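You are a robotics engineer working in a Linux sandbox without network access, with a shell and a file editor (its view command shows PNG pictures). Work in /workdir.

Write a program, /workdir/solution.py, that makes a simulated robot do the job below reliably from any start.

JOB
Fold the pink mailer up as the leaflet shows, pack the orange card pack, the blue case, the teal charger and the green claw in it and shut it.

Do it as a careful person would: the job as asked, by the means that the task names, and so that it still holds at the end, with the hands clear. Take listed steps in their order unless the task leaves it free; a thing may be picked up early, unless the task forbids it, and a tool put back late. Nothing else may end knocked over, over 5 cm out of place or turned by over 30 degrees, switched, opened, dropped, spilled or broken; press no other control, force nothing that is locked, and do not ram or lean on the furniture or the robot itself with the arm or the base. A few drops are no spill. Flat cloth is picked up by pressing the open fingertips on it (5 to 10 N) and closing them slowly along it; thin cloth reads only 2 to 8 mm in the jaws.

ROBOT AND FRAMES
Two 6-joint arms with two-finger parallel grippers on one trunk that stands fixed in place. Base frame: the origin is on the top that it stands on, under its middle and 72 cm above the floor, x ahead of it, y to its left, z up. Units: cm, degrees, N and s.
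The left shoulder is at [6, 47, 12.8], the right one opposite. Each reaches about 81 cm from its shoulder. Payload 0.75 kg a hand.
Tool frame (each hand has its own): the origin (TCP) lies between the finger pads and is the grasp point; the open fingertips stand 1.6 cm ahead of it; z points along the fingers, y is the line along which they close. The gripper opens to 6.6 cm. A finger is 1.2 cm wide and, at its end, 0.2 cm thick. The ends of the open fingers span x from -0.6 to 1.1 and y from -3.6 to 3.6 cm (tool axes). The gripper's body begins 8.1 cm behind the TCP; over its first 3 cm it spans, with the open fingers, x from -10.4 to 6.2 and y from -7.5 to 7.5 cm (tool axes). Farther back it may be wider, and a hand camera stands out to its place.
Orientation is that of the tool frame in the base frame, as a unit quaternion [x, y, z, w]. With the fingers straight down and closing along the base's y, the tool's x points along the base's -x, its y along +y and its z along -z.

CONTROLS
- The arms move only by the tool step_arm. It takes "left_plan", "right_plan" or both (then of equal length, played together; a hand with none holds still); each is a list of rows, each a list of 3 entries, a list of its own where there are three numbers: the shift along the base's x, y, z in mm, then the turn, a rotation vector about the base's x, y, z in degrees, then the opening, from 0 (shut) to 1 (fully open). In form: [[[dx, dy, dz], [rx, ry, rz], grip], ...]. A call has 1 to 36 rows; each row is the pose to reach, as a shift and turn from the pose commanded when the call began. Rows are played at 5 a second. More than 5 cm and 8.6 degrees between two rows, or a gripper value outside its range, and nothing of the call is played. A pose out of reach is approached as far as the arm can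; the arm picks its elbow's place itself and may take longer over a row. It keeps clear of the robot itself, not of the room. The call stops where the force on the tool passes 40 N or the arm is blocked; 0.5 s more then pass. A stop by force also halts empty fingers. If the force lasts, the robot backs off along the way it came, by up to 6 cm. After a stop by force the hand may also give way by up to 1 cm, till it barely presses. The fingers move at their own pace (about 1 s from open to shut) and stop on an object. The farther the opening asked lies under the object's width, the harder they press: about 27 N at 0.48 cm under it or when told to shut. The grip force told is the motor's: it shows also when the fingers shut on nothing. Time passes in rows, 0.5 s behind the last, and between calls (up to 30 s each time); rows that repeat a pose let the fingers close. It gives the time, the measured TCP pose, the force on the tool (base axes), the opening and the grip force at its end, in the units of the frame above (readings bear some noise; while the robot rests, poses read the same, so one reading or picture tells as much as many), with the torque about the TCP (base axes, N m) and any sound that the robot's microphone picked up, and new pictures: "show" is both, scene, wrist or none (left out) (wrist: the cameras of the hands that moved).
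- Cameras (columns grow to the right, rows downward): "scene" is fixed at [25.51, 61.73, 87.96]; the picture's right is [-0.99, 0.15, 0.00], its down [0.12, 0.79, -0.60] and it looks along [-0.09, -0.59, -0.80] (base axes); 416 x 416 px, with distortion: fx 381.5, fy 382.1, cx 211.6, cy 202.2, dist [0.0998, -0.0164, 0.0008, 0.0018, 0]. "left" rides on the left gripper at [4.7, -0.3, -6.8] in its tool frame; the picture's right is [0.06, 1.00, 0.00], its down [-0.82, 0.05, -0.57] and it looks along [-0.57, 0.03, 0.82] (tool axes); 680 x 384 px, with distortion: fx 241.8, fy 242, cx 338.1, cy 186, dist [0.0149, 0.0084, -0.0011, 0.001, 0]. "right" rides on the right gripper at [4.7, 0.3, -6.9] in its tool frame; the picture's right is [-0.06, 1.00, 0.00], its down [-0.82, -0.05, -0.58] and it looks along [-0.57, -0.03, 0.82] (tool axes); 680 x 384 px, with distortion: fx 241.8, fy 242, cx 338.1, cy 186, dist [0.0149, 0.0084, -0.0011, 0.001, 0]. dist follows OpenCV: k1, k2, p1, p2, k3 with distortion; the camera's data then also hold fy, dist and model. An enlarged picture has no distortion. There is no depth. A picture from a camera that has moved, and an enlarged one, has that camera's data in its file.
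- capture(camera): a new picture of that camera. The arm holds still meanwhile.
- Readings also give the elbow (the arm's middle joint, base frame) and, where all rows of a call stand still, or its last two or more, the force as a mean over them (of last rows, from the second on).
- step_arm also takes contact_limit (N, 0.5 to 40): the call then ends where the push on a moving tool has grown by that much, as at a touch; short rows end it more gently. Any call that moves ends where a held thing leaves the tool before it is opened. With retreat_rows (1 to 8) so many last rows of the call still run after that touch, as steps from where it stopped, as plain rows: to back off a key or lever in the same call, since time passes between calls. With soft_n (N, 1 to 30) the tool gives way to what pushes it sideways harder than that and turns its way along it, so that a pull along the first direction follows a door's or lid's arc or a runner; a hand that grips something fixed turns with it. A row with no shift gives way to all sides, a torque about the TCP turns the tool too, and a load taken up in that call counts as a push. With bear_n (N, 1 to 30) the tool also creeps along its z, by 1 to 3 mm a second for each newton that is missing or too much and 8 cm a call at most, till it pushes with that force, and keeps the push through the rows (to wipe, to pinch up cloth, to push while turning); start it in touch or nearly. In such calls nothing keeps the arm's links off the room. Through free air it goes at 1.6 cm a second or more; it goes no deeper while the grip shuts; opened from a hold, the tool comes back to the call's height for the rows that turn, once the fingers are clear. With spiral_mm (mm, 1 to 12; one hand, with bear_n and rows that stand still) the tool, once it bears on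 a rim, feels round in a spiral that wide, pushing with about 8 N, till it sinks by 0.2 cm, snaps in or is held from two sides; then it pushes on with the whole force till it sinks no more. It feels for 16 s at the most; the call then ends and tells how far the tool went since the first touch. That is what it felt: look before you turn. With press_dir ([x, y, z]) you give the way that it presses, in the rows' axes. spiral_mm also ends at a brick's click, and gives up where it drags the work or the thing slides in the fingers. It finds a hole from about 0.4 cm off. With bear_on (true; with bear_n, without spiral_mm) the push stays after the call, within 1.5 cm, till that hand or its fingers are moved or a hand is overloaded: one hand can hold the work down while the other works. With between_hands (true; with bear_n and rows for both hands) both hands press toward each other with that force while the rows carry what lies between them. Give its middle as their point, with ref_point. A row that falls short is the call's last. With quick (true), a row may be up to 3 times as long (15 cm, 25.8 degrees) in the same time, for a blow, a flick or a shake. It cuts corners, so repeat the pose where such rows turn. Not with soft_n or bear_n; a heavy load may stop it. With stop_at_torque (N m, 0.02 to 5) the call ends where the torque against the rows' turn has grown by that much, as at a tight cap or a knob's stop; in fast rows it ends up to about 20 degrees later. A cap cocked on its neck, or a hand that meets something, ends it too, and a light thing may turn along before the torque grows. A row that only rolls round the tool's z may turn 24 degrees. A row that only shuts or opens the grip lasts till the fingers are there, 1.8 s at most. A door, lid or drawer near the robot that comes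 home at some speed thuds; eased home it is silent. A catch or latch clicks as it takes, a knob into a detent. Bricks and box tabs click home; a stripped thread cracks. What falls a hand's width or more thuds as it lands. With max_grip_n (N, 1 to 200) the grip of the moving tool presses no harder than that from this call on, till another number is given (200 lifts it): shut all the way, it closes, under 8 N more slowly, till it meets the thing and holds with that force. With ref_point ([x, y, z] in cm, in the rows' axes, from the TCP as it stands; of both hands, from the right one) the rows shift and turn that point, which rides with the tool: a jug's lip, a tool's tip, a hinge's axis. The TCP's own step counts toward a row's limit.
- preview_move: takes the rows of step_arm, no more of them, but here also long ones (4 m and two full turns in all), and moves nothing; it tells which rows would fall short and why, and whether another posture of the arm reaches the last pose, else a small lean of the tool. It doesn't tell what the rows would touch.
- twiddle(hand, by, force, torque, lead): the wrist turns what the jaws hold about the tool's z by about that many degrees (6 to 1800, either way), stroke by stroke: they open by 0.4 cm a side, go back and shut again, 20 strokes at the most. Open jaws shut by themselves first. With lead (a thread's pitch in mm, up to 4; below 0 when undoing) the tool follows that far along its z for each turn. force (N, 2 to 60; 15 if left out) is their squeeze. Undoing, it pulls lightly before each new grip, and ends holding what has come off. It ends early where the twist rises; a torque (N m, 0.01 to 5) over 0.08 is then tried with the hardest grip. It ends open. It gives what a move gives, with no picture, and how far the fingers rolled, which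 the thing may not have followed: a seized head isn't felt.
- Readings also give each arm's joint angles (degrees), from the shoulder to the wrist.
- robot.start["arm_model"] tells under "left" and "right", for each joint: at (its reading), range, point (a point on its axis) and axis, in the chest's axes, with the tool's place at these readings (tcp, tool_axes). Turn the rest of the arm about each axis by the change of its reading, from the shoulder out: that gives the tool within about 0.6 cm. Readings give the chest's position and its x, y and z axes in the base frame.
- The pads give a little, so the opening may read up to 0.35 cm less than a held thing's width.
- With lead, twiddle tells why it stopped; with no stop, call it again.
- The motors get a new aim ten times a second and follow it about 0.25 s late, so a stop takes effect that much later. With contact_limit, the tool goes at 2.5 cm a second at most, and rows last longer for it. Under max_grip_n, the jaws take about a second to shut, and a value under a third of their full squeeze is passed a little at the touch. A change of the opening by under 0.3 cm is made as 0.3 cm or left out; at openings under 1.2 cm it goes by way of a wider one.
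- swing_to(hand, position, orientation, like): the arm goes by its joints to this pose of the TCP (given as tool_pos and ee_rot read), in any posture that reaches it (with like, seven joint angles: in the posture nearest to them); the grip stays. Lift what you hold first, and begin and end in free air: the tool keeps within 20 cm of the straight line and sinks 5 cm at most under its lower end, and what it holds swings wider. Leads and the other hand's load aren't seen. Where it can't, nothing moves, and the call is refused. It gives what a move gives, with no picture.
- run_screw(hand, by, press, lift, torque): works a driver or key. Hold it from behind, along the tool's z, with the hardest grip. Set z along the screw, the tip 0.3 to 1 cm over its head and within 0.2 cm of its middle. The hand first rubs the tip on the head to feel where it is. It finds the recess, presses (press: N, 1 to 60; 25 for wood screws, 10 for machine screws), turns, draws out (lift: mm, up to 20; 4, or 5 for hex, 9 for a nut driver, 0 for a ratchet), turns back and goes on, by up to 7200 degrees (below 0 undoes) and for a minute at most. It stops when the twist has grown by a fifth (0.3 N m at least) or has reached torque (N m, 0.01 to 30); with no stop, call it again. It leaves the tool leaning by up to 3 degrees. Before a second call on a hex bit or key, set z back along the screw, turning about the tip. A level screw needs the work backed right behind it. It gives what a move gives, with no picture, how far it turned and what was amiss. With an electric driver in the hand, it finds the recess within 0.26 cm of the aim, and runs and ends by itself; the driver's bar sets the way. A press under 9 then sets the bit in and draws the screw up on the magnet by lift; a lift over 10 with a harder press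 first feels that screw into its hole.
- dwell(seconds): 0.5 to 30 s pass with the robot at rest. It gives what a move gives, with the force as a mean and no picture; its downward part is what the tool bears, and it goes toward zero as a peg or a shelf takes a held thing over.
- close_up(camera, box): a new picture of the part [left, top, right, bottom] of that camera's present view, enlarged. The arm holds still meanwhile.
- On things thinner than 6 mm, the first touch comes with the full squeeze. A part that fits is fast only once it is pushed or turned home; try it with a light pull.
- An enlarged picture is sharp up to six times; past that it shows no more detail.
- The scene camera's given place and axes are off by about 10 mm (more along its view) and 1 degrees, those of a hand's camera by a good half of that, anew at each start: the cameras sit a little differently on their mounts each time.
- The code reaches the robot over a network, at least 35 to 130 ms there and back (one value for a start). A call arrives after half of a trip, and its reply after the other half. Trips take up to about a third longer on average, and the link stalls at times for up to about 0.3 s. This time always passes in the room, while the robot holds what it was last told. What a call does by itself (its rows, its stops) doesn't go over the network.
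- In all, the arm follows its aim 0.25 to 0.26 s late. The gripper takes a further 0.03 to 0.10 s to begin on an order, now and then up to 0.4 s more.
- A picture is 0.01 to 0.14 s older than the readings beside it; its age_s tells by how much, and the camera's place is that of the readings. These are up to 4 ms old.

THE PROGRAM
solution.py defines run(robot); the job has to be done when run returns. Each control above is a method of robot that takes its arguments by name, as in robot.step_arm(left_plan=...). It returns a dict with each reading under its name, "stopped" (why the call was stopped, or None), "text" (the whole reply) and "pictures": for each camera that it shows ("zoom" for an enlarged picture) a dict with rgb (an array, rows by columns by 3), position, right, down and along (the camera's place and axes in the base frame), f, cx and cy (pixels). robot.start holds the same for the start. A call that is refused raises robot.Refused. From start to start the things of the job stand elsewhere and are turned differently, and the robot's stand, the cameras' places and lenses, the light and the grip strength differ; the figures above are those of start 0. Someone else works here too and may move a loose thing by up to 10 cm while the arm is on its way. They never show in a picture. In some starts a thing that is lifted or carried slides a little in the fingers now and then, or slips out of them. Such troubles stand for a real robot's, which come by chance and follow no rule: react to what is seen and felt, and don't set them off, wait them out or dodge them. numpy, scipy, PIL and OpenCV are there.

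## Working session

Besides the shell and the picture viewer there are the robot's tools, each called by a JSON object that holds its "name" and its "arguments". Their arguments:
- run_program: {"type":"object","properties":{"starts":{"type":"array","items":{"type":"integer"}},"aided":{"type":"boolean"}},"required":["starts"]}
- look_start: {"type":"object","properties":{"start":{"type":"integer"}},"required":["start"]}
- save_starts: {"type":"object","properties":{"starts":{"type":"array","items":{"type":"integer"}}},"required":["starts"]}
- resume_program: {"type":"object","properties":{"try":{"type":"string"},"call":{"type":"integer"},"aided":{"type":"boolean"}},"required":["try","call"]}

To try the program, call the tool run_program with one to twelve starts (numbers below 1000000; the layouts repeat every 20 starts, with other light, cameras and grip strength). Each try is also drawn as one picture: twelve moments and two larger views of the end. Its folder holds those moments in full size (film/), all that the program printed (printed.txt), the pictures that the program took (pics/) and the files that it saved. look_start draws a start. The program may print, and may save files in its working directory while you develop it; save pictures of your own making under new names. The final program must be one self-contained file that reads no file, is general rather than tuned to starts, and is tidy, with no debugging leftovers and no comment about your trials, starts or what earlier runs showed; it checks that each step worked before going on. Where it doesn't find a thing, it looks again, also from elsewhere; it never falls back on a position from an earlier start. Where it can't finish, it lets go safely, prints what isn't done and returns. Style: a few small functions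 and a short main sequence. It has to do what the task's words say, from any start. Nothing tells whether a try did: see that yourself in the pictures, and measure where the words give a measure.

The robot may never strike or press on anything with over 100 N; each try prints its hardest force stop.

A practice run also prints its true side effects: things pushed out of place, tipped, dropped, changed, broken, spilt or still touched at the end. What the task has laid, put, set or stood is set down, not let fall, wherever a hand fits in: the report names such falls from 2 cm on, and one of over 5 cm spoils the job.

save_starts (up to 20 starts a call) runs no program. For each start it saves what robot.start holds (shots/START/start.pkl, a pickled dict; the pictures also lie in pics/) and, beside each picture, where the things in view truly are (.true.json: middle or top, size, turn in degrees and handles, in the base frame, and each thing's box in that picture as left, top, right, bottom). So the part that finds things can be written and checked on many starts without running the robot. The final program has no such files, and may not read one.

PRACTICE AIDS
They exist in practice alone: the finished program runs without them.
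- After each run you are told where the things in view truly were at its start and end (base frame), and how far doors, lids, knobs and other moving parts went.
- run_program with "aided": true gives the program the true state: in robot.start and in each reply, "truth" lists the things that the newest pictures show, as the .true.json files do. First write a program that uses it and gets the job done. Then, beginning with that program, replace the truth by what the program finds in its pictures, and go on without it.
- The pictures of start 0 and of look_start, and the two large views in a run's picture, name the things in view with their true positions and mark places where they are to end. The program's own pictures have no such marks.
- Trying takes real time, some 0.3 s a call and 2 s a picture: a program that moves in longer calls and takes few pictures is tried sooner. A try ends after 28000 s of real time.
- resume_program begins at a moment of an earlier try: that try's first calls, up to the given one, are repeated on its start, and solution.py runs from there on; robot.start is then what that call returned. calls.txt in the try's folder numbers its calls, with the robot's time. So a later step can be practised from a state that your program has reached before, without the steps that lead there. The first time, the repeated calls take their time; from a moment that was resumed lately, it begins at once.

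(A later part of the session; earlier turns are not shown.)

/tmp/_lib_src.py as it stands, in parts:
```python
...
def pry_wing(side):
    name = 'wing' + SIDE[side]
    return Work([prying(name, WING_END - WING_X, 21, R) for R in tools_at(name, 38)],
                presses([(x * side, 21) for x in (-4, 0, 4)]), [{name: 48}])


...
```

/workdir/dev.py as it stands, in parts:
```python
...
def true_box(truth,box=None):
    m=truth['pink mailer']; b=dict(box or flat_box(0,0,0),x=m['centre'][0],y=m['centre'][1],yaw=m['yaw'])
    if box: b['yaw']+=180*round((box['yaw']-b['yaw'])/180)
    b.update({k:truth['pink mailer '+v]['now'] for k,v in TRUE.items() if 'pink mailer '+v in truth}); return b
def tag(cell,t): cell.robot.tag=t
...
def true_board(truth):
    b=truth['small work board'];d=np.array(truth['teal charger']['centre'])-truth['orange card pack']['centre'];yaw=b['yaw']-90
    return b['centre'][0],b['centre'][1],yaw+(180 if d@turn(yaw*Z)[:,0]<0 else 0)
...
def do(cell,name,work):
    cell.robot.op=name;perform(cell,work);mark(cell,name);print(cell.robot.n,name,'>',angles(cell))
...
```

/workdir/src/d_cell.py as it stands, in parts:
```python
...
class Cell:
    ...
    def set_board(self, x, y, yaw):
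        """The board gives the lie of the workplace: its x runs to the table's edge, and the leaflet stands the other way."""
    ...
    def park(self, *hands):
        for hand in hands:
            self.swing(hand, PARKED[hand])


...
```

```bash
cd /workdir && cat src/e_plan.py src/f_fold.py dev.py e4.py build.py lib.py sh.py
```

```text
# ---------------------------------------------------------------- one hand holds, the other works

# Poses in the mailer's frame: paths that would each do the work, holds to choose from, and the creases' angles on the way.
Work = namedtuple('Work', 'paths holds stages')
Plan = namedtuple('Plan', 'place worker path hold')

PLACES = np.array([(x, y, yaw) for x in range(8, 41, 2) for y in range(-34, 35, 2) for yaw in range(-180, 180, 10)], float)
HOLD_FORCE = 10
SLOW = .5


def pointing(bearing, tilt, roll=0):
    """Tool axes, tilted from straight down toward the bearing. At roll 0 the fingertips are level, at 90 one is above the other."""
    return turn(bearing * Z) @ turn((180 - tilt) * Y) @ turn(roll * Z)


def place_of(box):
    return np.array([box['x'], box['y'], box['yaw']])


def at_place(place, pose):
    """A pose of the mailer's frame in the base frame, for one place of the mailer or many."""
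    R = turn(place[..., 2:] * Z)
    return Pose(R @ pose.tip + place * [1, 1, 0], R @ pose.R, pose.gap, R @ pose.force)


def shaped(box, *changes):
    """The mailer in its own frame, with some creases at other angles."""
    return {**box, 'x': 0, 'y': 0, 'yaw': 0, **{name: angle for change in changes for name, angle in change.items()}}


def presses(spots, gap=OPEN):
    """Poses with both fingertips on the flat card around one of the spots, both on the same panel."""
    poses = [Pose(np.array([x, y, CARD + .6 * sin(tilt)]), pointing(bearing, tilt), gap)
             for x, y in spots for tilt in (5, 20, 35, 48) for bearing in range(0, 360, 20)]
    return [p for p in poses if np.ptp(panel_at(p.tip + np.outer([-1, 0, 1], p.R[:, 1]) * (gap / 2 + .9))) == 0]


def above(pose, height=3):
    return Pose(pose.tip + height * Z, pose.R, pose.gap)


def clear_places(cell, places, shapes):
    """How much room the mailer has at each place, from the things around it and from falling off the table."""
    grid = table_grid((-40, -80), (80, 80), 1.)
    low = np.vstack([cell.furniture[cell.furniture[:, 2] < 2], as_balls([SHOULDER[hand] for hand in HANDS], 7)]) * [1, 1, 0, 1]
    room = distance(as_balls(grid.reshape(-1, 3), 0), low).reshape(grid.shape[:2])
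    outline = np.unique(np.vstack([placed(frames(shape), EDGE, EDGE_PANEL)[::7, :2].round() for shape in shapes]), axis=0)
    points = outline @ turn(places[:, 2:] * Z)[:, :2, :2].swapaxes(1, 2) + places[:, None, :2]
    corners = np.c_[PANELS['floor'].outline, np.zeros(4)] @ turn(places[:, 2:] * Z).swapaxes(1, 2) + places[:, None] * [1, 1, 0]
    return np.minimum(sample(room, points - grid[0, 0, :2]).min(1), cell.inland(corners).min(1) + 2)


def strain(cell, hand, poses, places):
    """For each place of the mailer, how awkward the poses are for this arm; infinite where it cannot take them."""
    cost, left, before = np.zeros(len(places)), np.arange(len(places)), None
    for pose in poses:
        there = at_place(places[left], pose)
        q = joints_for(hand, there.tip, there.R)
        fine = (leeway(q) > 2) & ((there.tip[:, 2] > 3) | (cell.inland(there.tip) > 3.5))
        if before is not None:
            fine &= abs(q - before).max(1) < 2
        awkward = np.maximum(0, 1 - leeway(q) / 25) ** 2 + np.maximum(0, abs(q[:, 3]) - 1.4) ** 2 + np.maximum(0, 1.1 - q[:, 2]) * 2
        cost[left] = np.where(fine, np.maximum(cost[left], awkward), np.inf)
        left, before = left[fine], q[fine]
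    return cost


def swept(path):
    return np.vstack([hand_balls(*pose[:3]) for pose in path])


def arms_fit(cell, plan, card):
    """Whether both arms keep off the room, each other and (behind the hands) the mailer."""
    card = np.c_[card[:, :3] @ turn(plan.place[2] * Z).T + plan.place * [1, 1, 0], card[:, 3]]
    found = []
    for hand, poses in (plan.worker, plan.path[::2]), (OTHER[plan.worker], [plan.hold]):
        poses = [at_place(plan.place, pose) for pose in poses]
        q = joints_for(hand, np.array([p.tip for p in poses]), np.array([p.R for p in poses]))
        balls = arm_balls(hand, q, max(p.gap for p in poses))
        if (distance(balls[:, 8:], np.vstack([cell.furniture, BASES[OTHER[hand]]])).min() < 1 or distance(balls[:, :8], cell.furniture).min() < .3
                or distance(balls[:, :19], BASES[hand]).min() < 1 or distance(balls[:, 19:], card).min() < 1):
            return False
        found.append(balls.reshape(-1, 4))
    return distance(*found).min() > 1


def choose(cell, work):
    """Where the mailer should lie for this work, and which hand takes which path and hold."""
    shapes = [shaped(cell.box)] + [shaped(cell.box, stage) for stage in work.stages]
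    card = np.unique(np.vstack([box_balls(shape) for shape in shapes]).round(1), axis=0)
    raised = np.vstack([card[card[:, 2] > .4], [0, 0, -9, 0]])
    holds = [hold for hold in work.holds if distance(hand_balls(*hold[:3]), raised).min() > .5]
    now = place_of(cell.box)
    places = np.vstack([now, PLACES])
    room = clear_places(cell, places, shapes)
    room[0] += 1.2
    places, room = places[room > 2], room[room > 2]
    places[:, 2] = now[2] + (places[:, 2] - now[2] + 180) % 360 - 180
    way = np.linalg.norm((places - now) * [1, 1, .3], axis=1)
    effort = .5 * (way > 1e-6) + .025 * way + .1 * np.maximum(0, 4 - room)
    options = []
    for worker in HANDS:
        costs = np.array([effort + strain(cell, worker, path, places) for path in work.paths])
        best = np.argsort(costs.min(0))[:600]
        holding = np.array([strain(cell, OTHER[worker], [hold], places[best]) + .5 * (1 + hold.R[2, 2]) for hold in holds])
        for path, cost in zip(work.paths, costs[:, best]):
            apart = distance(np.array([hand_balls(*hold[:3]) for hold in holds]), swept(path)).min(1)
            total = cost + holding + np.where(apart > 1, .1 * np.maximum(0, 4 - apart), np.inf)[:, None]
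            options += [(total[h, p], Plan(places[best[p]], worker, path, holds[h]))
                        for p, h in enumerate(total.argmin(0)) if np.isfinite(total[h, p])]
    for _, plan in sorted(options, key=lambda option: option[0])[:500]:
        if arms_fit(cell, plan, raised):
            return plan
    raise Failed('no place on the table suits this step')


def press(cell, hand, hold):
    """Hold the mailer down with this hand."""
    pose = at_place(place_of(cell.box), hold)
    cell.travel(hand, above(pose))
    cell.arms.move({hand: [above(pose, .6), pose, pose._replace(force=-HOLD_FORCE * Z)]}, SLOW)


def let_go(cell, hand):
    pose = cell.arms.aimed(hand)
    cell.arms.move({hand: [above(pose, 0), above(pose)]})


def slide_way(cell, start, goal):
    """Places of the mailer that lead from start to goal without bumping into anything."""
    random, ways = np.random.default_rng(0), []
    for spread in np.linspace(0, 1, 60):
        between = (start + goal) / 2 + spread * random.normal(0, [8, 8, 20])
        share = np.linspace(0, 1, 13)[:, None]
        ways.append((1 - share) ** 2 * start + 2 * share * (1 - share) * between + share ** 2 * goal)
    room = clear_places(cell, np.vstack(ways), [shaped(cell.box)]).reshape(len(ways), -1)
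    return ways[(np.minimum(room, 2.5).sum(1) - np.linspace(0, 1, len(ways))).argmax()]


def slide(cell, goal):
    """Slide the mailer to a place with two fingertips on its floor, changing hands or grip as often as needed."""
    for _ in range(6):
        if (abs(place_of(cell.box) - goal) < [1, 1, 3]).all():
            return
        way, card = slide_way(cell, place_of(cell.box), goal), box_balls(shaped(cell.box))
        raised, options = np.vstack([card[card[:, 2] > .4], [0, 0, -9, 0]]), []
        for hold in presses([(-4, 0), (0, 0), (4, 0)]):
            if distance(hand_balls(*hold[:3]), raised).min() < .5:
                continue
            for hand in HANDS:
                there = at_place(way, hold)
                q = joints_for(hand, there.tip, there.R)
                balls, cost = arm_balls(hand, q, hold.gap), strain(cell, hand, [hold], way)
                local = np.dstack([(balls[..., :3] - way[:, None] * [1, 1, 0]) @ turn(way[:, 2:] * Z), balls[..., 3]])
                fine = np.isfinite(cost) & (abs(np.diff(q, axis=0, prepend=q[:1])).max(1) < 1)
                if fine[0]:
                    fine &= (distance(balls, cell.furniture).min(1) > 1.5) & (distance(local[:, 19:], raised).min(1) > 1)
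                    count = np.r_[fine, False].argmin()
                    options.append((count - cost[:count].max(initial=0) - (1 + hold.R[2, 2]), count, hand, hold))
        _, count, hand, hold = max(options, key=lambda option: option[0], default=(0, 0, None, None))
        if count < 2:
            raise Failed('neither hand can slide the mailer')
        cell.park(OTHER[hand])
        press(cell, hand, hold)
        cell.arms.move({hand: [at_place(place, hold._replace(force=-HOLD_FORCE * Z)) for place in way[1:count]]})
        cell.box.update(zip(('x', 'y', 'yaw'), way[count - 1]))
        let_go(cell, hand)
        look(cell)


def perform(cell, work):
    plan = choose(cell, work)
    slide(cell, plan.place)
    holder = OTHER[plan.worker]
    hold = at_place(place_of(cell.box), plan.hold)
    if distance(arm_balls(holder, joints_for(holder, hold.tip, hold.R), OPEN), cell.arms.balls(plan.worker)).min() < 4:
        cell.park(plan.worker)
    press(cell, holder, plan.hold)
    look(cell)
    path = [at_place(place_of(cell.box), pose) for pose in plan.path]
    cell.travel(plan.worker, path[0])
    stroke(cell, plan.worker, path[1:])
    let_go(cell, holder)
    look(cell)


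def stroke(cell, hand, path):
    cell.arms.move({hand: path})


# ---------------------------------------------------------------- the folds

def bearing_of(v):
    return np.degrees(np.arctan2(v[1], v[0]))


def lower_finger(point, R, gap, force=0 * Z):
    """The pose that puts the end of the lower finger at the point."""
    return Pose(point + R[:, 1] * np.sign(R[2, 1]) * (gap / 2 + .18), R, gap, force)


def around(name, radius, angle, offset):
    """A point on a circle round the crease of a panel that hangs on flat card; offset is along the crease."""
    panel = PANELS[name]
    return panel.crease + radius * (cos(angle) * panel.outward + sin(angle) * Z) + offset * abs(np.cross(panel.outward, Z))


def prying(name, length, offset, R, angle=48):
    """A fingertip on the table butts the flap's edge, lifts it by friction and lets it spring back."""
    out = PANELS[name].outward
    edge = around(name, length, 0, offset) * [1, 1, 0]
    corner = .6 * abs(R[:, 0] @ out) * out + .14 * out
    points = [(edge + 1.2 * out + 2.5 * Z, 0 * Z), (edge + 1.2 * out + .5 * Z, 0 * Z), (edge + .9 * out, -3 * Z),
              (edge + .3 * out, -3 * Z), (edge - .25 * out, -2 * Z - 4 * out)]
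    points += [(around(name, length - .25, a, offset) - CARD / 2 * Z, -4 * (cos(a) * out + sin(a) * Z))
               for a in np.linspace(0, angle, 6)[1:]]
    points += [(around(name, length + 2, angle - 5, offset), 0 * Z)]
    return [lower_finger(point + corner, R, OPEN, force) for point, force in points]


def tools_at(name, tilt, swings=(0, -25, 25)):
    """Tool axes that point at a flap from outside, one finger above the other."""
    return [pointing(bearing_of(-PANELS[name].outward) + swing, tilt, roll) for swing in swings for roll in (90, -90)]


def pry_wing(side):
    name = 'wing' + SIDE[side]
    return Work([prying(name, WING_END - WING_X, 21, R) for R in tools_at(name, 38)],
                presses([(x * side, 21) for x in (-4, 0, 4)]), [{name: 48}])


def swing_back_wall(side, start, end):
    """A fingertip behind the wing carries the lid, and with it the back wall, round the wall's crease."""
    paths = []
    for R in tools_at('wing' + SIDE[side], 45, (0,)):
        def point(angle, x):
            return around('back', 13.5, angle, side * x)
        first = max(start - 16, 1.2)
        points = [point(first, 17.5) + 2 * Z, point(first, 17), point(first, 13.9), point(first + 3, 13.4)]
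        points += [point(a, np.interp(a, [120, 170], [13.2, 9])) for a in np.linspace(first, end, 10)[1:]]
        last = points[-1]
        points += [last + 2 * Z + side * 2 * X, last + 4 * Z + side * 12 * X] if end > 150 else [last + side * 6 * X + Z]
        paths.append([Pose(p, R, 0) for p in points])
    holds = presses([(-side * 20.8, 0)]) if end > 150 else presses([(x * side, -1) for x in (-5, -2, 1)])
    return Work(paths, holds, [{'back': a} for a in np.linspace(start, end, 8)])


def pry_front():
    return Work([prying('front', LID_Y - WALL_Y, x, R) for x in (-4, 4) for R in tools_at('front', 38)],
                presses([(x, 1) for x in (-5, 0, 5)]), [{'front': 48}])


def crease_front(start):
    paths = []
    for R in tools_at('front', 35, (0, -30, 30)):
        for x in -6, 6:
            first = max(start - 25, 2)
            path = [lower_finger(around('front', 8, first, x) + h * Z, R, OPEN) for h in (2, 0)]
            path += [lower_finger(around('front', 4.8, a, x), R, np.interp(a, [60, 130], [OPEN, 1.5])) for a in np.linspace(first, 174, 12)]
            path += [path[-1]._replace(force=-6 * Z)] * 3
            path += [lower_finger(around('front', r, a, x), R, 1.5) for r, a in ((5, 150), (5.5, 125), (6.5, 100), (9, 85))]
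            paths.append(path)
    return Work(paths, presses([(x, 3.4) for x in (-6, -3, 3, 6)], 4), [{'front': a} for a in (45, 90, 135, 175)])


def fold_ear(wall, side, start, end=160):
    """A fingertip sweeps the ear round, low down so that its wall gives way little."""
    t, paths = 1 if wall == 'back' else -1, []
    for roll in 90, -90:
        def pose(angle, radius, height):
            lean = np.interp(angle, [0, 70], [8, -42])
            R = pointing(bearing_of([-side * cos(lean), -t * sin(lean)]), np.interp(angle, [20, 90], [46, 35]), roll)
            return Pose(np.array([side * (EAR_X + radius * cos(angle)), t * (WALL_Y - radius * sin(angle)), height]), R, 0)
        path = [pose(start - 30, 8, 5), pose(start - 30, 5, 2.4)]
        path += [pose(a, 4.6, 2.4) for a in np.linspace(start - 10, end, 9)]
        paths.append(path + [pose(end - 40, 4.8, 3), pose(end - 70, 5.5, 5), pose(end - 80, 6.5, 9)])
    return Work(paths, presses([(-side * x, 0) for x in (3, 6)]), [{f'{wall} ear{SIDE[side]}': a} for a in (45, 90, 135, end)])


# ======== development harness (not in the final program)
import pickle, base64, sys, time, traceback
np.set_printoptions(precision=2, suppress=True, linewidth=200)
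class Spy:
    def __init__(s, robot, n=0):
        s.r=robot; s.start=robot.start; s.Refused=robot.Refused; s.log=[]; s.n=n; s.tag=''; s.cell=None; s.marks={}
        s.truth={t['name']:t for t in robot.start.get('truth',[])}
        s.log.append(s.strip('start',robot.start))
    def strip(s,name,r):
        e={k:v for k,v in r.items() if k!='pictures'}
        e.update(call=name,n=s.n,tag=s.tag,pictures={c:{k:v for k,v in p.items() if k!='rgb'} for c,p in (r.get('pictures') or {}).items()})
        if s.cell:
            e['aim']={h:tuple(s.cell.arms.aim[h]) for h in HANDS}; e['offset']=dict(s.cell.arms.offset); e['box']=dict(s.cell.box or {}); e['mounts']=dict(s.cell.mounts)
        return e
    def __getattr__(s,name):
        def call(**kw):
            r=getattr(s.r,name)(**kw); s.n+=1
            for t in r.get('truth',[]): s.truth[t['name']]=t
            s.log.append(s.strip(name,r)); return r
        return call
TRUE={'front':'front wall','back':'back wall','lid':'lid','tuck':'tuck flap'}
for _n,_s in(('+','right'),('-','left')):
    TRUE.update({'outer'+_n:_s+' outer wall','top'+_n:_s+' wall top','inner'+_n:_s+' inner wall','front ear'+_n:_s+' front ear','back ear'+_n:_s+' back ear','wing'+_n:_s+' lid wing'})
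def true_box(truth,box=None):
    m=truth['pink mailer']; b=dict(box or flat_box(0,0,0),x=m['centre'][0],y=m['centre'][1],yaw=m['yaw'])
    if box: b['yaw']+=180*round((box['yaw']-b['yaw'])/180)
    b.update({k:truth['pink mailer '+v]['now'] for k,v in TRUE.items() if 'pink mailer '+v in truth}); return b
def tag(cell,t): cell.robot.tag=t
def mark(cell,name):
    a={k:v for k,v in vars(cell.arms).items() if k not in('robot','reading')}; a['aim']={h:tuple(v) for h,v in a['aim'].items()}
    a['reading']={k:v for k,v in cell.arms.reading.items() if k not in('pictures','truth','text')}
    c={k:v for k,v in vars(cell).items() if k not in('robot','arms','scene')}
    cell.robot.marks[name]=pickle.dumps(dict(n=cell.robot.n,arms=a,cell=c,scene=cell.robot.scene_meta,truth=cell.robot.truth))
def run(robot):
    st=pickle.loads(base64.b64decode(STATE)) if STATE else None
    spy=Spy(robot,st['n'] if st else 0)
    try:
        if st:
            cell=Cell.__new__(Cell); cell.arms=Arms.__new__(Arms); vars(cell).update(st['cell']); vars(cell.arms).update(st['arms'])
            cell.arms.aim={h:Posture(*v) for h,v in cell.arms.aim.items()}; cell.robot=cell.arms.robot=spy; spy.scene_meta=st['scene']
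            cell.scene=View(dict(st['scene'],rgb=np.zeros((416,416,3))),'scene',cell.arms); spy.truth={**st['truth'],**spy.truth}
        else:
            spy.scene_meta=spy.log[0]['pictures']['scene']; cell=Cell(spy)
        spy.cell=cell
        main(cell)
    except Exception as e:
        print(' < '.join(f'{f.name}:{f.lineno}' for f in traceback.extract_tb(e.__traceback__)[::-1][:5]),repr(e)[:300])
    finally:
        pickle.dump(spy.log,open('log.pkl','wb')); pickle.dump(spy.marks,open('marks.pkl','wb'))
def true_board(truth):
    b=truth['small work board'];d=np.array(truth['teal charger']['centre'])-truth['orange card pack']['centre'];yaw=b['yaw']-90
    return b['centre'][0],b['centre'][1],yaw+(180 if d@turn(yaw*Z)[:,0]<0 else 0)
def aided_look(cell,*a,**k):
    if globals().get('SIM'): cell.box=true_box(cell.robot.truth,cell.box);return
    t=true_box(cell.robot.truth,cell.box);R,d=cell.gauge
    t['x'],t['y'],_=turn(R*Z)@[t['x'],t['y'],0]+d;t['yaw']+=R;cell.box=t
    views=[cell.close_up(box_balls(t)[:,:3])]
    x=np.zeros(3);bx=lambda x:dict(t,x=t['x']+x[0],y=t['y']+x[1],yaw=t['yaw']+x[2])
    for reach in 5,3,3:
        m=[match_edges(v,frames(bx(x)),v.place,reach) for v in views]
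        x,_=solve(lambda x:np.concatenate([misfit(v,frames(bx(x)),v.place,k) for v,k in zip(views,m)]),x,np.array([.2,.2,.5]),reach/6)
    cell.box=bx(x)
def set_gauge(cell):
    t=true_box(cell.robot.truth,cell.box);cell.gauge=0,np.array([cell.box['x']-t['x'],cell.box['y']-t['y'],0])
def fine_stroke(every):
    def stroke(cell,hand,path):
        t=cell.robot.tag;tag(cell,cell.robot.op+' '+hand[0])
        for i in range(0,len(path),every): cell.arms.move({hand:path[i:i+every]})
        tag(cell,t)
    return stroke
def angles(cell):
    b=true_box(cell.robot.truth,cell.box)
    return ' '.join(f"{k}:{v:.0f}" for k,v in b.items() if abs(v)>1.5)
def do(cell,name,work):
    cell.robot.op=name;perform(cell,work);mark(cell,name);print(cell.robot.n,name,'>',angles(cell))
_choose=choose
def choose(cell,work):
    t=time.time();p=_choose(cell,work)
    if globals().get('SIM'): print('   plan',p.place,p.worker,[i for i,q in enumerate(work.paths) if q is p.path],'hold',p.hold.tip[:2],p.hold.R[:,2],'%.1fs'%(time.time()-t))
    return p
look=aided_look;stroke=fine_stroke(3)
def main(cell):
    cell.box=true_box(cell.robot.truth);cell.set_board(*true_board(cell.robot.truth))
    cell.park(RIGHT,LEFT)
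    do(cell,'prywing',pry_wing(-1))
    do(cell,'raise',swing_back_wall(-1,0,112))
    do(cell,'over',swing_back_wall(-1,cell.box['back'],176))
    do(cell,'pryfront',pry_front())
    do(cell,'front',crease_front(cell.box['front']))
    for s in(-1,1):
        for w in('front','back'): do(cell,w+SIDE[s],fold_ear(w,s,0))
"""python3 build.py [exp.py [run.start mark]]  -> solution.py (no args: final program)"""
import sys,glob,pickle,base64
src=''.join(open(f).read() for f in sorted(glob.glob('/workdir/src/*.py')))
def rundir(a):
    if a=='-': return sorted(glob.glob('/workdir/runs/*'))[-1]
    n,*s=a.split('.');return sorted(glob.glob(f'/workdir/runs/{int(n):03d}_*'+(f'start{s[0]}' if s else '')))[0]
if __name__=='__main__':
    if len(sys.argv)>1:
        st=''
        if len(sys.argv)>2:
            d=rundir(sys.argv[2]);b=pickle.load(open(d+'/marks.pkl','rb'))[sys.argv[3]];st=base64.b64encode(b).decode();print(d,'call',pickle.loads(b)['n'])
        src+=open('dev.py').read()+f'\nSTATE={st!r}\n'+open(sys.argv[1]).read()
    open('solution.py','w').write(src);compile(src,'solution.py','exec')
"""offline access to the program's functions and to runs"""
import build,glob,json
open('/tmp/_lib_src.py','w').write(build.src+open('/workdir/dev.py').read())
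exec(compile(open('/tmp/_lib_src.py').read(),'/tmp/_lib_src.py','exec'))
from build import rundir
def loadlog(a): return pickle.load(open(rundir(a)+'/log.pkl','rb'))
def loadviews(a,only=None):
    d=rundir(a);arms=Arms.__new__(Arms);out=[]
    L=loadlog(a);files=sorted(f for f in glob.glob(d+'/pics/*.png') if '/000_' not in f);k=0;truth={}
    for e in L:
        if 'left_tool_pos' in e: arms.reading=e
        for t in e.get('truth',[]): truth[t['name']]=t
        if e['call']=='start': continue
        for c,p in e['pictures'].items():
            f=files[k];k+=1;assert f.endswith(c+'.png'),(f,c)
            if only is not None and e['n'] not in only: continue
            v=View(dict(p,rgb=cv2.imread(f)[...,::-1]),'scene' if c=='zoom' else c,arms);v.e=e;v.file=f;v.truth=dict(truth);v.reading=arms.reading
            v.place=v.true_place(e['mounts'][v.camera],e['offset'].get(v.camera));out.append(v)
    return out
def overlay(v,box,scale=1,gain=1):
    im=np.clip(v.rgb[...,::-1]*gain,0,255).astype('u1');im=cv2.resize(im,None,fx=scale,fy=scale,interpolation=cv2.INTER_AREA if scale<1 else cv2.INTER_CUBIC)
    if box:
        for p in edges_in(v,frames(box),v.place)[2]: im[int((p[1]+.5)*scale),int((p[0]+.5)*scale)]=(0,255,0)
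    return im
def tile(ims,cols,out='/workdir/v/a.png'):
    h=max(i.shape[0] for i in ims);rows=[np.hstack([np.pad(i,((0,h-i.shape[0]),(0,2),(0,0))) for i in ims[k:k+cols]]) for k in range(0,len(ims),cols)]
    w=max(r.shape[1] for r in rows);cv2.imwrite(out,np.vstack([np.pad(r,((0,2),(0,w-r.shape[1]),(0,0))) for r in rows]))
"""python3 sh.py run what [from [to]]: l,r hands (true tip in box frame), t truth"""
exec(open('/workdir/lib.py').read())
def f(v,n=1): return ' '.join(f'%.{n}f'%x for x in v)
def short(n): return ''.join(w[0] for w in n.split())+(n[-1] if n[-1] in '+-' else n[1])
what=sys.argv[2];lo=int(sys.argv[3]) if len(sys.argv)>3 else 0;hi=int(sys.argv[4]) if len(sys.argv)>4 else 9999;truth={}
for e in (loadlog(sys.argv[1]) if sys.argv[1]!='s' else pickle.load(open('/workdir/sim/log.pkl','rb'))):
    now={t['name']:t for t in e.get('truth',[])};truth.update(now)
    if 'left_tool_pos' not in e or 'aim' not in e or not lo<=e['n']<=hi or (not e['tag'] and not e['stopped']): continue
    b=true_box(truth,e['box']) if 'pink mailer' in truth and 'e' not in what else e['box'];Rb=turn(b['yaw']*Z);c=np.array([b['x'],b['y'],0]);o=''
    A=Arms.__new__(Arms);A.reading=e;A.offset=e['offset']
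    for h in HANDS:
        if h[0] in what:
            p=A.pose(h);a=tip_of(h,e['aim'][h][0])[0]
            o+=f"|{h[0]} {f((p.tip-c)@Rb,2 if '2' in what else 1)} e {f((p.tip-a)@Rb,2 if '2' in what else 1)} F {f(np.array(e[h+'_wrist_force'])@Rb,0)} g{p.gap:.1f}"
    if 't' in what:
        o+=' '+' '.join(f"{short(k)}{b[k]:.0f}" for k,v in TRUE.items() if 'pink mailer '+v in now and abs(b[k])>1.5)+f" M{f([b['x'],b['y']])} {b['yaw']:.0f}"+(f" tilt{truth['pink mailer']['tilt']}" if truth['pink mailer']['tilt'] else '')
    snd=[l for l in e.get('text','').split('\n') if 'click' in l or 'sound' in l or 'thud' in l]
    print(e['n'],e['tag'],(e['stopped'] or '')[:70],o,*snd)
```

```bash
cd /workdir && cat simlib.py simrun.py; ls runs; ls start0/pics
```

```text
"""my own MuJoCo model of the cell, with the robot's API (no pictures; truth in each reply)"""
import mujoco,os
def _v(a): return ' '.join('%.6g'%x for x in np.ravel(a))
CREASE={'front':21,'back':21,'lid':19.4,'tuck':18.4,'outer':13.3,'top':12.8,'inner':12.8,'front ear':5.8,'back ear':5.8,'wing':12}
SIZES={'orange card pack':(8.5,5.2,2),'blue case':(10.5,3.9,2),'green claw':(8,3.7,3.5),'teal charger':(3.4,4.2,2.2)}
class Sim:
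    class Refused(Exception): pass
    TORQUE=.008;KEEP=.545;YIELD=np.radians(13);RANGE=(-60,178)
    def __init__(s,start,box=None):
        s.start=pickle.load(open(f'/workdir/shots/{start%20}/start.pkl','rb'))
        T={t['name']:t for c in('scene','left','right') for t in json.load(open(f'/workdir/shots/{start%20}/pics/000_{c}.true.json'))['things']}
        box=box or true_box(T);meshes=[]
        def mesh(name,pts,extra): meshes.append(f'<mesh name="{name}" vertex="{_v(np.array(pts)/100)}"/>');return f'<geom name="{name}" type="mesh" mesh="{name}" {extra}/>'
        def cube(name,lo,hi,extra): lo,hi=np.minimum(lo,hi),np.maximum(lo,hi);return f'<geom name="{name}" type="box" pos="{_v((lo+hi)/200)}" size="{_v((hi-lo)/200)}" {extra}/>'
        def panel(n):
            p=PANELS[n];c='class="card"';o=p.outline
            if n=='floor':
                g='<freejoint name="floor"/>'+cube(n,(-9.92,-6.66,0),(9.92,6.66,.3),c)
                for sx in(1,-1):
                    g+=cube(f'floor.e{sx}',(sx*10.37,-6.66,0),(sx*10.84,6.66,.3),c)+''.join(cube(f'floor.{sx}{a}',(sx*9.92,a,0),(sx*10.37,b,.3),c) for a,b in((-6.66,-4.87),(-2.15,2.15),(4.87,6.66)))
            else:
                g=f'<joint name="{n}" pos="{_v(p.crease/100)}" axis="{_v(np.cross(p.outward,Z))}" range="{_v(s.RANGE)}" damping="{CREASE[n.strip("+-")]*.0002}" armature="2e-5"/>'
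                if 'inner' in n:
                    sx=p.outward[0];o=o[abs(o[:,1])>5];g+=''.join(cube(f'{n}.tab{t}',(sx*23.7,t*2.5,.03),(sx*24.08,t*4.5,.27),c) for t in(1,-1))
                g+=mesh(n,[(x,y,z) for x,y in o for z in(0,.3)],c)
            pos=f'pos="{box["x"]/100} {box["y"]/100} 0" euler="0 0 {box["yaw"]}"' if n=='floor' else ''
            return f'<body name="{n}" {pos}>{g}'+''.join(panel(k) for k,q in PANELS.items() if q.parent==n)+'</body>'
        def arm(h):
            x='';pos=SHOULDER[h];c=f'class="{h}"'
            for i in range(6):
                x+=f'<body pos="{_v(pos/100)}" gravcomp="1"><inertial pos="0 0 0" mass=".3" diaginertia="1e-3 1e-3 1e-3"/><joint name="{h}{i}" axis="{_v(AXES[i])}" damping="{STIFFNESS[i]*.08}" armature="{STIFFNESS[i]*5e-4}" frictionloss="{(LAG[i]+4*LAG_PER_LOAD[i])*STIFFNESS[i]}" solreffriction=".004 1" solimpfriction=".99 .99 .001"/>'
                if i in(1,2): x+=f'<geom name="{h} arm.{i}" type="capsule" fromto="0 0 0 {_v(LINKS[i]/100)}" size=".03" {c}/>'
                pos=LINKS[i]
            x+=f'<body pos="{_v(TIP/100)}" gravcomp="1">'+cube(h+' rail',(-2.2,-7.5,-11.5),(1.8,7.5,-9),c)+cube(h+' cam',(3.6,-1,-10.3),(5.9,1,-8),c)+cube(h+' block',(-10.7,-2.6,-15),(-2,2.6,-10.8),c)+cube(h+' motor',(-2.8,-3,-22),(2.3,3,-11),c)
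            for t in(1,-1):
                pts=[(a,t*b,z) for z,xs,ys in((0,(-.6,.6),(0,.18)),(-5.6,(-2.8,2.2),(.45,2.4)),(-6.7,(-3.2,2.5),(.55,2.5)),(-8.8,(-2,1.6),(.6,2.5))) for a in xs for b in ys]
                x+=f'<body gravcomp="1"><inertial pos="0 0 0" mass=".08" diaginertia="1e-4 1e-4 1e-4"/><joint name="{h}f{t}" type="slide" axis="0 {t} 0" range="0 .033" damping="200" armature="1"/>'+mesh(f'{h} finger{"AB"[t<0]}',pts,c)+'</body>'
            return x+'</body>'*7
        things=''.join(f'<body name="{n}" pos="{_v(np.array(T[n]["centre"])/100)}" euler="0 0 {T[n]["yaw"]}"><freejoint/><geom name="{n}" type="box" size="{_v(np.array(z)/200)}" mass="{.2 if "board" in n else .04}" rgba="{c} 1"/></body>' for (n,z),c in zip({**SIZES,'small work board':(16,32,.6)}.items(),('1 .5 0','0 .3 1','0 .7 0','0 .7 .7','.3 .3 .35')))
        b=T['small work board'];Rb=turn((b['yaw']-90)*Z);cb=np.array(b['centre'])*[1,1,0]
        body=f'<geom name="table" type="box" size=".4 .8 .01" pos="{_v((cb+Rb@[-19,-30,-1])/100)}" euler="0 0 {b["yaw"]-90}" rgba=".8 .8 .8 1"/><geom name="leaflet" type="box" size=".005 .21 .15" pos="{_v((cb+Rb@[-35,-30,15])/100)}" euler="0 0 {b["yaw"]-90}" rgba="1 1 .8 1" group="3"/><geom name="pole" type="cylinder" size=".048 .04" pos="0 0 .046"/><geom name="pole.2" type="cylinder" size=".016 .3" pos="0 0 .35" group="3"/>'+panel('floor')+arm(LEFT)+arm(RIGHT)+things
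        act=''.join(f'<position joint="{h}{i}" kp="{STIFFNESS[i]}"/>' for h in HANDS for i in range(6))+''.join(f'<position joint="{h}f{t}" kp="11000" forcerange="-27 27"/>' for h in HANDS for t in(1,-1))
        s.m=m=mujoco.MjModel.from_xml_string(f'''<mujoco><option timestep=".002" cone="elliptic" impratio="10" integrator="implicitfast"><flag multiccd="enable"/></option>
<default><geom friction=".4" solref=".005 1" solimp=".97 .995 .001"/><default class="card"><geom density="160" rgba=".9 .5 .6 1"/></default>
<default class="left"><geom friction="1" contype="2" conaffinity="5" rgba=".25 .25 .5 1" density="100"/></default><default class="right"><geom friction="1" contype="4" conaffinity="3" rgba=".25 .45 .25 1" density="100"/></default></default>
<asset>{"".join(meshes)}</asset><worldbody>{body}</worldbody><actuator>{act}</actuator><equality>{"".join(f'<joint joint1="{h}f1" joint2="{h}f-1" solref=".005 1"/>' for h in HANDS)}</equality></mujoco>''')
        s.d=d=mujoco.MjData(m);s.names=list(PANELS)[1:];J=[m.joint(n) for n in s.names];s.jid=[j.id for j in J];s.adr=[j.qposadr[0] for j in J]
        s.M=np.array([CREASE[n.strip('+-')] for n in s.names])*s.TORQUE;d.qpos[s.adr]=np.radians([box[n] for n in s.names]);s.rest=d.qpos[s.adr].copy();s.top=np.where(s.rest>.02,s.rest/s.KEEP+s.YIELD,0)
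        s.qa={h:[m.joint(f'{h}{i}').qposadr[0] for i in range(6)] for h in HANDS};s.cmd={};s.grip={h:1 for h in HANDS};s.latched=set();s.film=[];s.touch={};s.shoot=None
        for k,h in enumerate(HANDS):
            s.cmd[h]=np.array(s.start[h+'_tool_pos']),Rotation.from_quat(s.start[h+'_ee_rot']).as_matrix();d.qpos[s.qa[h]]=d.ctrl[6*k:6*k+6]=s.ik(h,*s.cmd[h])
            for t in(1,-1): d.joint(f'{h}f{t}').qpos=.033
        d.ctrl[12:]=.033;mujoco.mj_forward(m,d);s.start['truth']=s.truth()
    def ik(s,h,p,R):
        q=joints_for(h,p+R@TIP,R);pts,ax,_=chain(h,q);W=(8.8,pts[2],2),(5.9,pts[4],4),(8.8,(pts[4]+pts[5])/2,6)
        if leeway(q)<-4: s.touch['LIMIT '+h]=np.degrees(q).round()
        return q+SAG*sum(-w/100*np.cross(ax,at-pts)[:,2]*(np.arange(6)<j) for w,at,j in W)
    def creases(s):
        a=s.d.qpos[s.adr];s.top=np.maximum(s.top,a);s.rest=s.KEEP*np.maximum(s.top-s.YIELD,0)
        k=s.M/np.maximum(s.top-s.rest,s.YIELD);rest=s.rest.copy()
        for n in '+-':
            i=[s.names.index(w+n) for w in('outer','top','inner')]
            if n not in s.latched and abs(np.degrees(a[i].sum())-270)<3 and abs(np.degrees(a[i])-90).max()<12: s.latched.add(n);s.touch['click'+n]=0
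            if n in s.latched: rest[i]=np.pi/2;k[i]=3
        s.m.jnt_stiffness[s.jid]=k;s.m.qpos_spring[s.adr]=rest
    def advance(s,goal,T):
        m,d=s.m,s.d;a=d.ctrl[:12].copy();n=round(T/.02);f=np.zeros(6);hard=False
        for i in range(n):
            d.ctrl[:12]=a+(goal-a)*(i+1)/n
            want=np.repeat([s.grip[h]*.033 if s.grip[h]>0 else -.0024 for h in HANDS],2);d.ctrl[12:]+=np.clip(want-d.ctrl[12:],-.0007,.0007)
            s.creases();mujoco.mj_step(m,d,10)
            if i%3==0:
                tot={}
                for j in range(d.ncon):
                    g=sorted(m.geom(int(x)).name.split('.')[0] for x in d.contact[j].geom)
                    if any(x.startswith(('left','right','pole','leaflet')) for x in g) or ('small work board' in g and any(x in PANELS for x in g)):
                        mujoco.mj_contactForce(m,d,j,f);tot['/'.join(g)]=tot.get('/'.join(g),0)+f[0]
                for k,v in tot.items():
                    if v>.2: s.touch[k]=max(s.touch.get(k,0),round(v))
                    hard|=v>60
        if s.shoot and d.time>=s.shoot[0]: s.shoot[0]=d.time+s.shoot[1];s.film.append(s.render(*s.shoot[2:]))
        return hard
    def truth(s):
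        o=[]
        for n,b in [('pink mailer','floor')]+[(n,n) for n in [*SIZES,'small work board']]:
            b=s.d.body(b);R=b.xmat.reshape(3,3);o.append(dict(name=n,centre=list(b.xpos*100),yaw=np.degrees(np.arctan2(R[1,0],R[0,0])),tilt=round(np.degrees(np.arccos(min(1,R[2,2]))))))
        return o+[dict(name='pink mailer '+TRUE[n],now=np.degrees(s.d.qpos[a])) for n,a in zip(s.names,s.adr)]
    def reply(s,stopped=None):
        r=dict(stopped=stopped,clock=s.d.time,truth=s.truth(),text='sound '+' '.join(f'{k}:{v}' for k,v in s.touch.items()).replace('left ','L').replace('right ','R').replace('finger','f') if s.touch else '');s.touch={}
        for h in HANDS:
            pts,_,R=chain(h,s.d.qpos[s.qa[h]]);r.update({h+'_tool_pos':pts[5],h+'_ee_rot':Rotation.from_matrix(R).as_quat(),h+'_finger_gap':200*s.d.joint(h+'f1').qpos[0],h+'_wrist_force':0*Z})
        return r
    def step_arm(s,**kw):
        plans={h:kw[h+'_plan'] for h in HANDS if h+'_plan' in kw};base=dict(s.cmd);goal=s.d.ctrl[:12].copy()
        for rows in zip(*plans.values()):
            for h,(p,r,g) in zip(plans,rows):
                s.cmd[h]=base[h][0]+np.array(p)/10,turn(r)@base[h][1];k=HANDS.index(h);goal[6*k:6*k+6]=s.ik(h,*s.cmd[h]);s.grip[h]=g
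            if s.advance(goal,.2): return s.reply('force')
        s.advance(goal,.4);return s.reply()
    def swing_to(s,hand,position,orientation): return s.step_arm(**{hand+'_plan':[[10*(position-s.cmd[hand][0]),[0,0,0],1]]})
    def dwell(s,seconds): s.advance(s.d.ctrl[:12].copy(),seconds);return s.reply()
    def render(s,at,az,el,size,n=260):
        """view of the point `at` of the box frame"""
        b=s.d.body('floor');Rb=turn(s.truth()[0]['yaw']*Z);c=b.xpos*[1,1,0]+Rb@at/100;w=Rb@[cos(az)*cos(el),sin(az)*cos(el),sin(el)];u=unit(np.cross(Z,w));v=np.cross(u,w)
        t=np.linspace(-.5,.5,n)*size/100;rays=unit(-w+u*t[None,:,None]+v*t[:,None,None]).reshape(-1,3);g=np.zeros(n*n,'i4');dist=np.zeros(n*n);nr=np.zeros(n*n*3)
        mujoco.mj_multiRay(s.m,s.d,c+w,rays.ravel(),np.array([1,0,0,0,0,0],'u1'),1,-1,g,dist,nr,n*n,5)
        sh=.45+.55*abs(nr.reshape(-1,3)@unit(w+.6*Z+.5*u));im=(s.m.geom_rgba[g,2::-1]*sh[:,None]*255*(g>=0)[:,None]).reshape(n,n,3);g=s.m.geom_bodyid[g].reshape(n,n)
        im[1:,1:][(g[1:,1:]!=g[:-1,1:])|(g[1:,1:]!=g[1:,:-1])]*=.5;im=im.astype('u1');cv2.putText(im,'%.1f'%s.d.time,(2,12),0,.4,(0,255,255));return im
    def record(s,every,*view): s.shoot=[0,every,np.array(view[0],float),*view[1:]] if every else None
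"""python3 simrun.py exp.py start"""
exec(open('/workdir/lib.py').read());exec(open('/workdir/simlib.py').read())
STATE='';SIM=True
exec(compile(open(sys.argv[1]).read(),sys.argv[1],'exec'))
sim=Sim(int(sys.argv[2]),globals().get('BOX'));os.chdir('/workdir/sim');t=time.time();run(sim);print('sim %.0f s in %.0f s'%(sim.d.time,time.time()-t))
if sim.film: tile([sim.film[int(i)] for i in np.unique(np.linspace(0,len(sim.film)-1,globals().get('FRAMES',15)).round())],5)
002_start1
003_start8
004_start8
005_start10
006_start10
007_start10
007_start15
007_start2
008_start10
009_start10
010_start10
010_start35
011_start10
012_start10
013_start10
014_start10
015_start19
016_start10
016_start19
016_start5
000_left.json
000_left.png
000_right.json
000_right.png
000_scene.json
000_scene.png
```

View /workdir/start0/pics/000_scene.png

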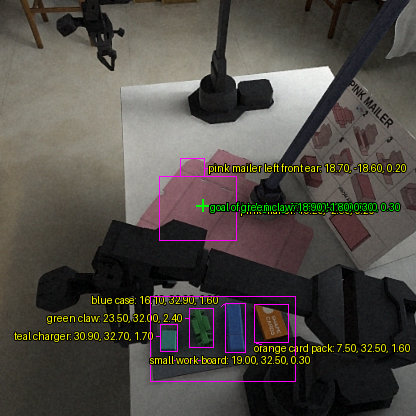

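```bash
cd /workdir && python3 simrun.py e4.py 10; python3 sh.py s lrt | cut -c1-250
```

```text
   plan [ 26. -10. 130.] right [4] hold [ 4. 21.] [-0.37  0.64 -0.67] 0.6s
43 prywing > wing-:16 x:27 y:-9 yaw:121
   plan [ 26. -10. 130.] right [0] hold [ 5. -1.] [-0.13  0.73 -0.67] 0.4s
83 raise > wing-:17 x:26 y:-9 yaw:120
choose:740 < choose:983 < perform:798 < do:980 < main:7 Failed('no place on the table suits this step')
sim 147 s in 26 s
39 prywing r  |l 4.1 21.0 0.7 e -0.0 0.1 -0.0 F 0 0 0 g6.6|r -13.8 22.1 2.1 e -0.5 -0.1 -0.0 F 0 0 0 g6.6  M26.6 -9.4 121 sound LfA/lid:14 LfB/lid:7 RfB/table:21
40 prywing r  |l 4.0 21.0 0.7 e -0.0 0.1 -0.0 F 0 0 0 g6.6|r -12.7 22.1 3.6 e -0.3 -0.0 -0.2 F 0 0 0 g6.6 w-15 M26.6 -9.4 121 sound RfB/table:21 LfA/lid:15 LfB/lid:8 RfB/wing-:10
41 prywing r  |l 4.0 21.0 0.7 e -0.0 0.1 -0.0 F 0 0 0 g6.6|r -11.4 22.1 5.8 e -0.4 -0.0 -0.1 F 0 0 0 g6.6 w-43 M26.6 -9.4 121 sound LfA/lid:14 LfB/lid:9 RfB/wing-:11
42 prywing r  |l 4.0 21.0 0.7 e -0.0 0.1 -0.0 F 0 0 0 g6.6|r -13.0 22.2 7.3 e 0.0 0.0 -0.0 F 0 0 0 g6.6 w-16 M26.6 -9.4 121 sound LfA/lid:15 LfB/lid:9 RfB/wing-:8
78 raise r  |l 5.0 -0.9 0.7 e 0.1 0.1 -0.0 F 0 0 0 g6.6|r -14.1 20.0 1.0 e -0.2 0.0 -0.1 F 0 0 0 g-0.1 w-26 M26.4 -9.3 120 sound floor/LfA:14 floor/LfB:8 RfA/wing-:9
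79 raise r  |l 5.0 -0.9 0.7 e 0.1 0.1 -0.0 F 0 0 0 g6.6|r -13.7 17.1 8.4 e -0.0 0.1 -0.1 F 0 0 0 g-0.1 w-17 M26.4 -9.3 120 sound floor/LfA:13 floor/LfB:4 RfA/wing-:4
80 raise r  |l 5.0 -0.9 0.7 e 0.1 0.1 -0.0 F 0 0 0 g6.6|r -13.5 9.9 13.2 e 0.0 0.0 -0.0 F 0 0 0 g-0.1 w-17 M26.4 -9.3 120 sound floor/LfA:12 floor/LfB:4
81 raise r  |l 5.0 -0.9 0.7 e 0.1 0.1 -0.0 F 0 0 0 g6.6|r -13.4 1.4 12.6 e -0.0 0.0 -0.1 F 0 0 0 g-0.1 w-17 M26.4 -9.4 120 sound floor/LfA:12 floor/LfB:4
82 raise r  |l 5.0 -0.9 0.7 e 0.1 0.1 -0.0 F 0 0 0 g6.6|r -19.4 1.3 13.6 e -0.0 0.0 -0.1 F 0 0 0 g-0.1 w-17 M26.4 -9.4 120 sound floor/LfA:12 floor/LfB:5
```

```bash
cd /workdir && cat > e4.py <<'E'
def main(cell):
    cell.box=true_box(cell.robot.truth);cell.set_board(*true_board(cell.robot.truth))
    cell.park(RIGHT,LEFT);tag(cell,'.')
    do(cell,'prywing',pry_wing(-1))
E
python3 simrun.py e4.py 10; python3 sh.py s lrt 0 18| cut -c1-250
```

```text
   plan [ 26. -10. 130.] right [4] hold [ 4. 21.] [-0.37  0.64 -0.67] 0.5s
slide:794 < perform:799 < do:980 < main:4 < run:950 NameError("name 'look' is not defined")
sim 15 s in 3 s
5 .  |l 43.6 -26.1 23.4 e 0.0 -0.0 -0.0 F 0 0 0 g6.6|r -46.3 1.5 23.4 e -0.0 0.0 -0.0 F 0 0 0 g6.6  M20.0 -2.3 107
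6 .  |l 43.6 -26.0 23.4 e 0.0 0.0 -0.0 F 0 0 0 g6.6|r -4.0 0.1 3.1 e -0.0 0.1 -0.2 F 0 0 0 g6.6  M20.0 -2.3 107
7 .  |l 43.6 -26.0 23.4 e 0.0 0.0 -0.0 F 0 0 0 g6.6|r -4.0 0.0 0.3 e -0.0 0.0 -0.0 F 0 0 0 g6.6  M20.0 -2.3 107 sound floor/RfB:13 floor/RfA:4
8 .  |l 48.9 -24.2 23.4 e 0.0 0.0 -0.0 F 0 0 0 g6.6|r -6.8 -0.4 0.3 e -0.6 -0.3 -0.0 F 0 0 0 g6.6  M26.3 -7.3 110 sound floor/RfA:12 floor/RfB:21
9 .  |l 48.7 -24.4 23.4 e 0.0 0.0 -0.0 F 0 0 0 g6.6|r -6.4 -0.2 3.5 e -0.0 -0.0 0.2 F 0 0 0 g6.6  M26.2 -7.1 110 sound floor/RfA:0 floor/RfB:11
```

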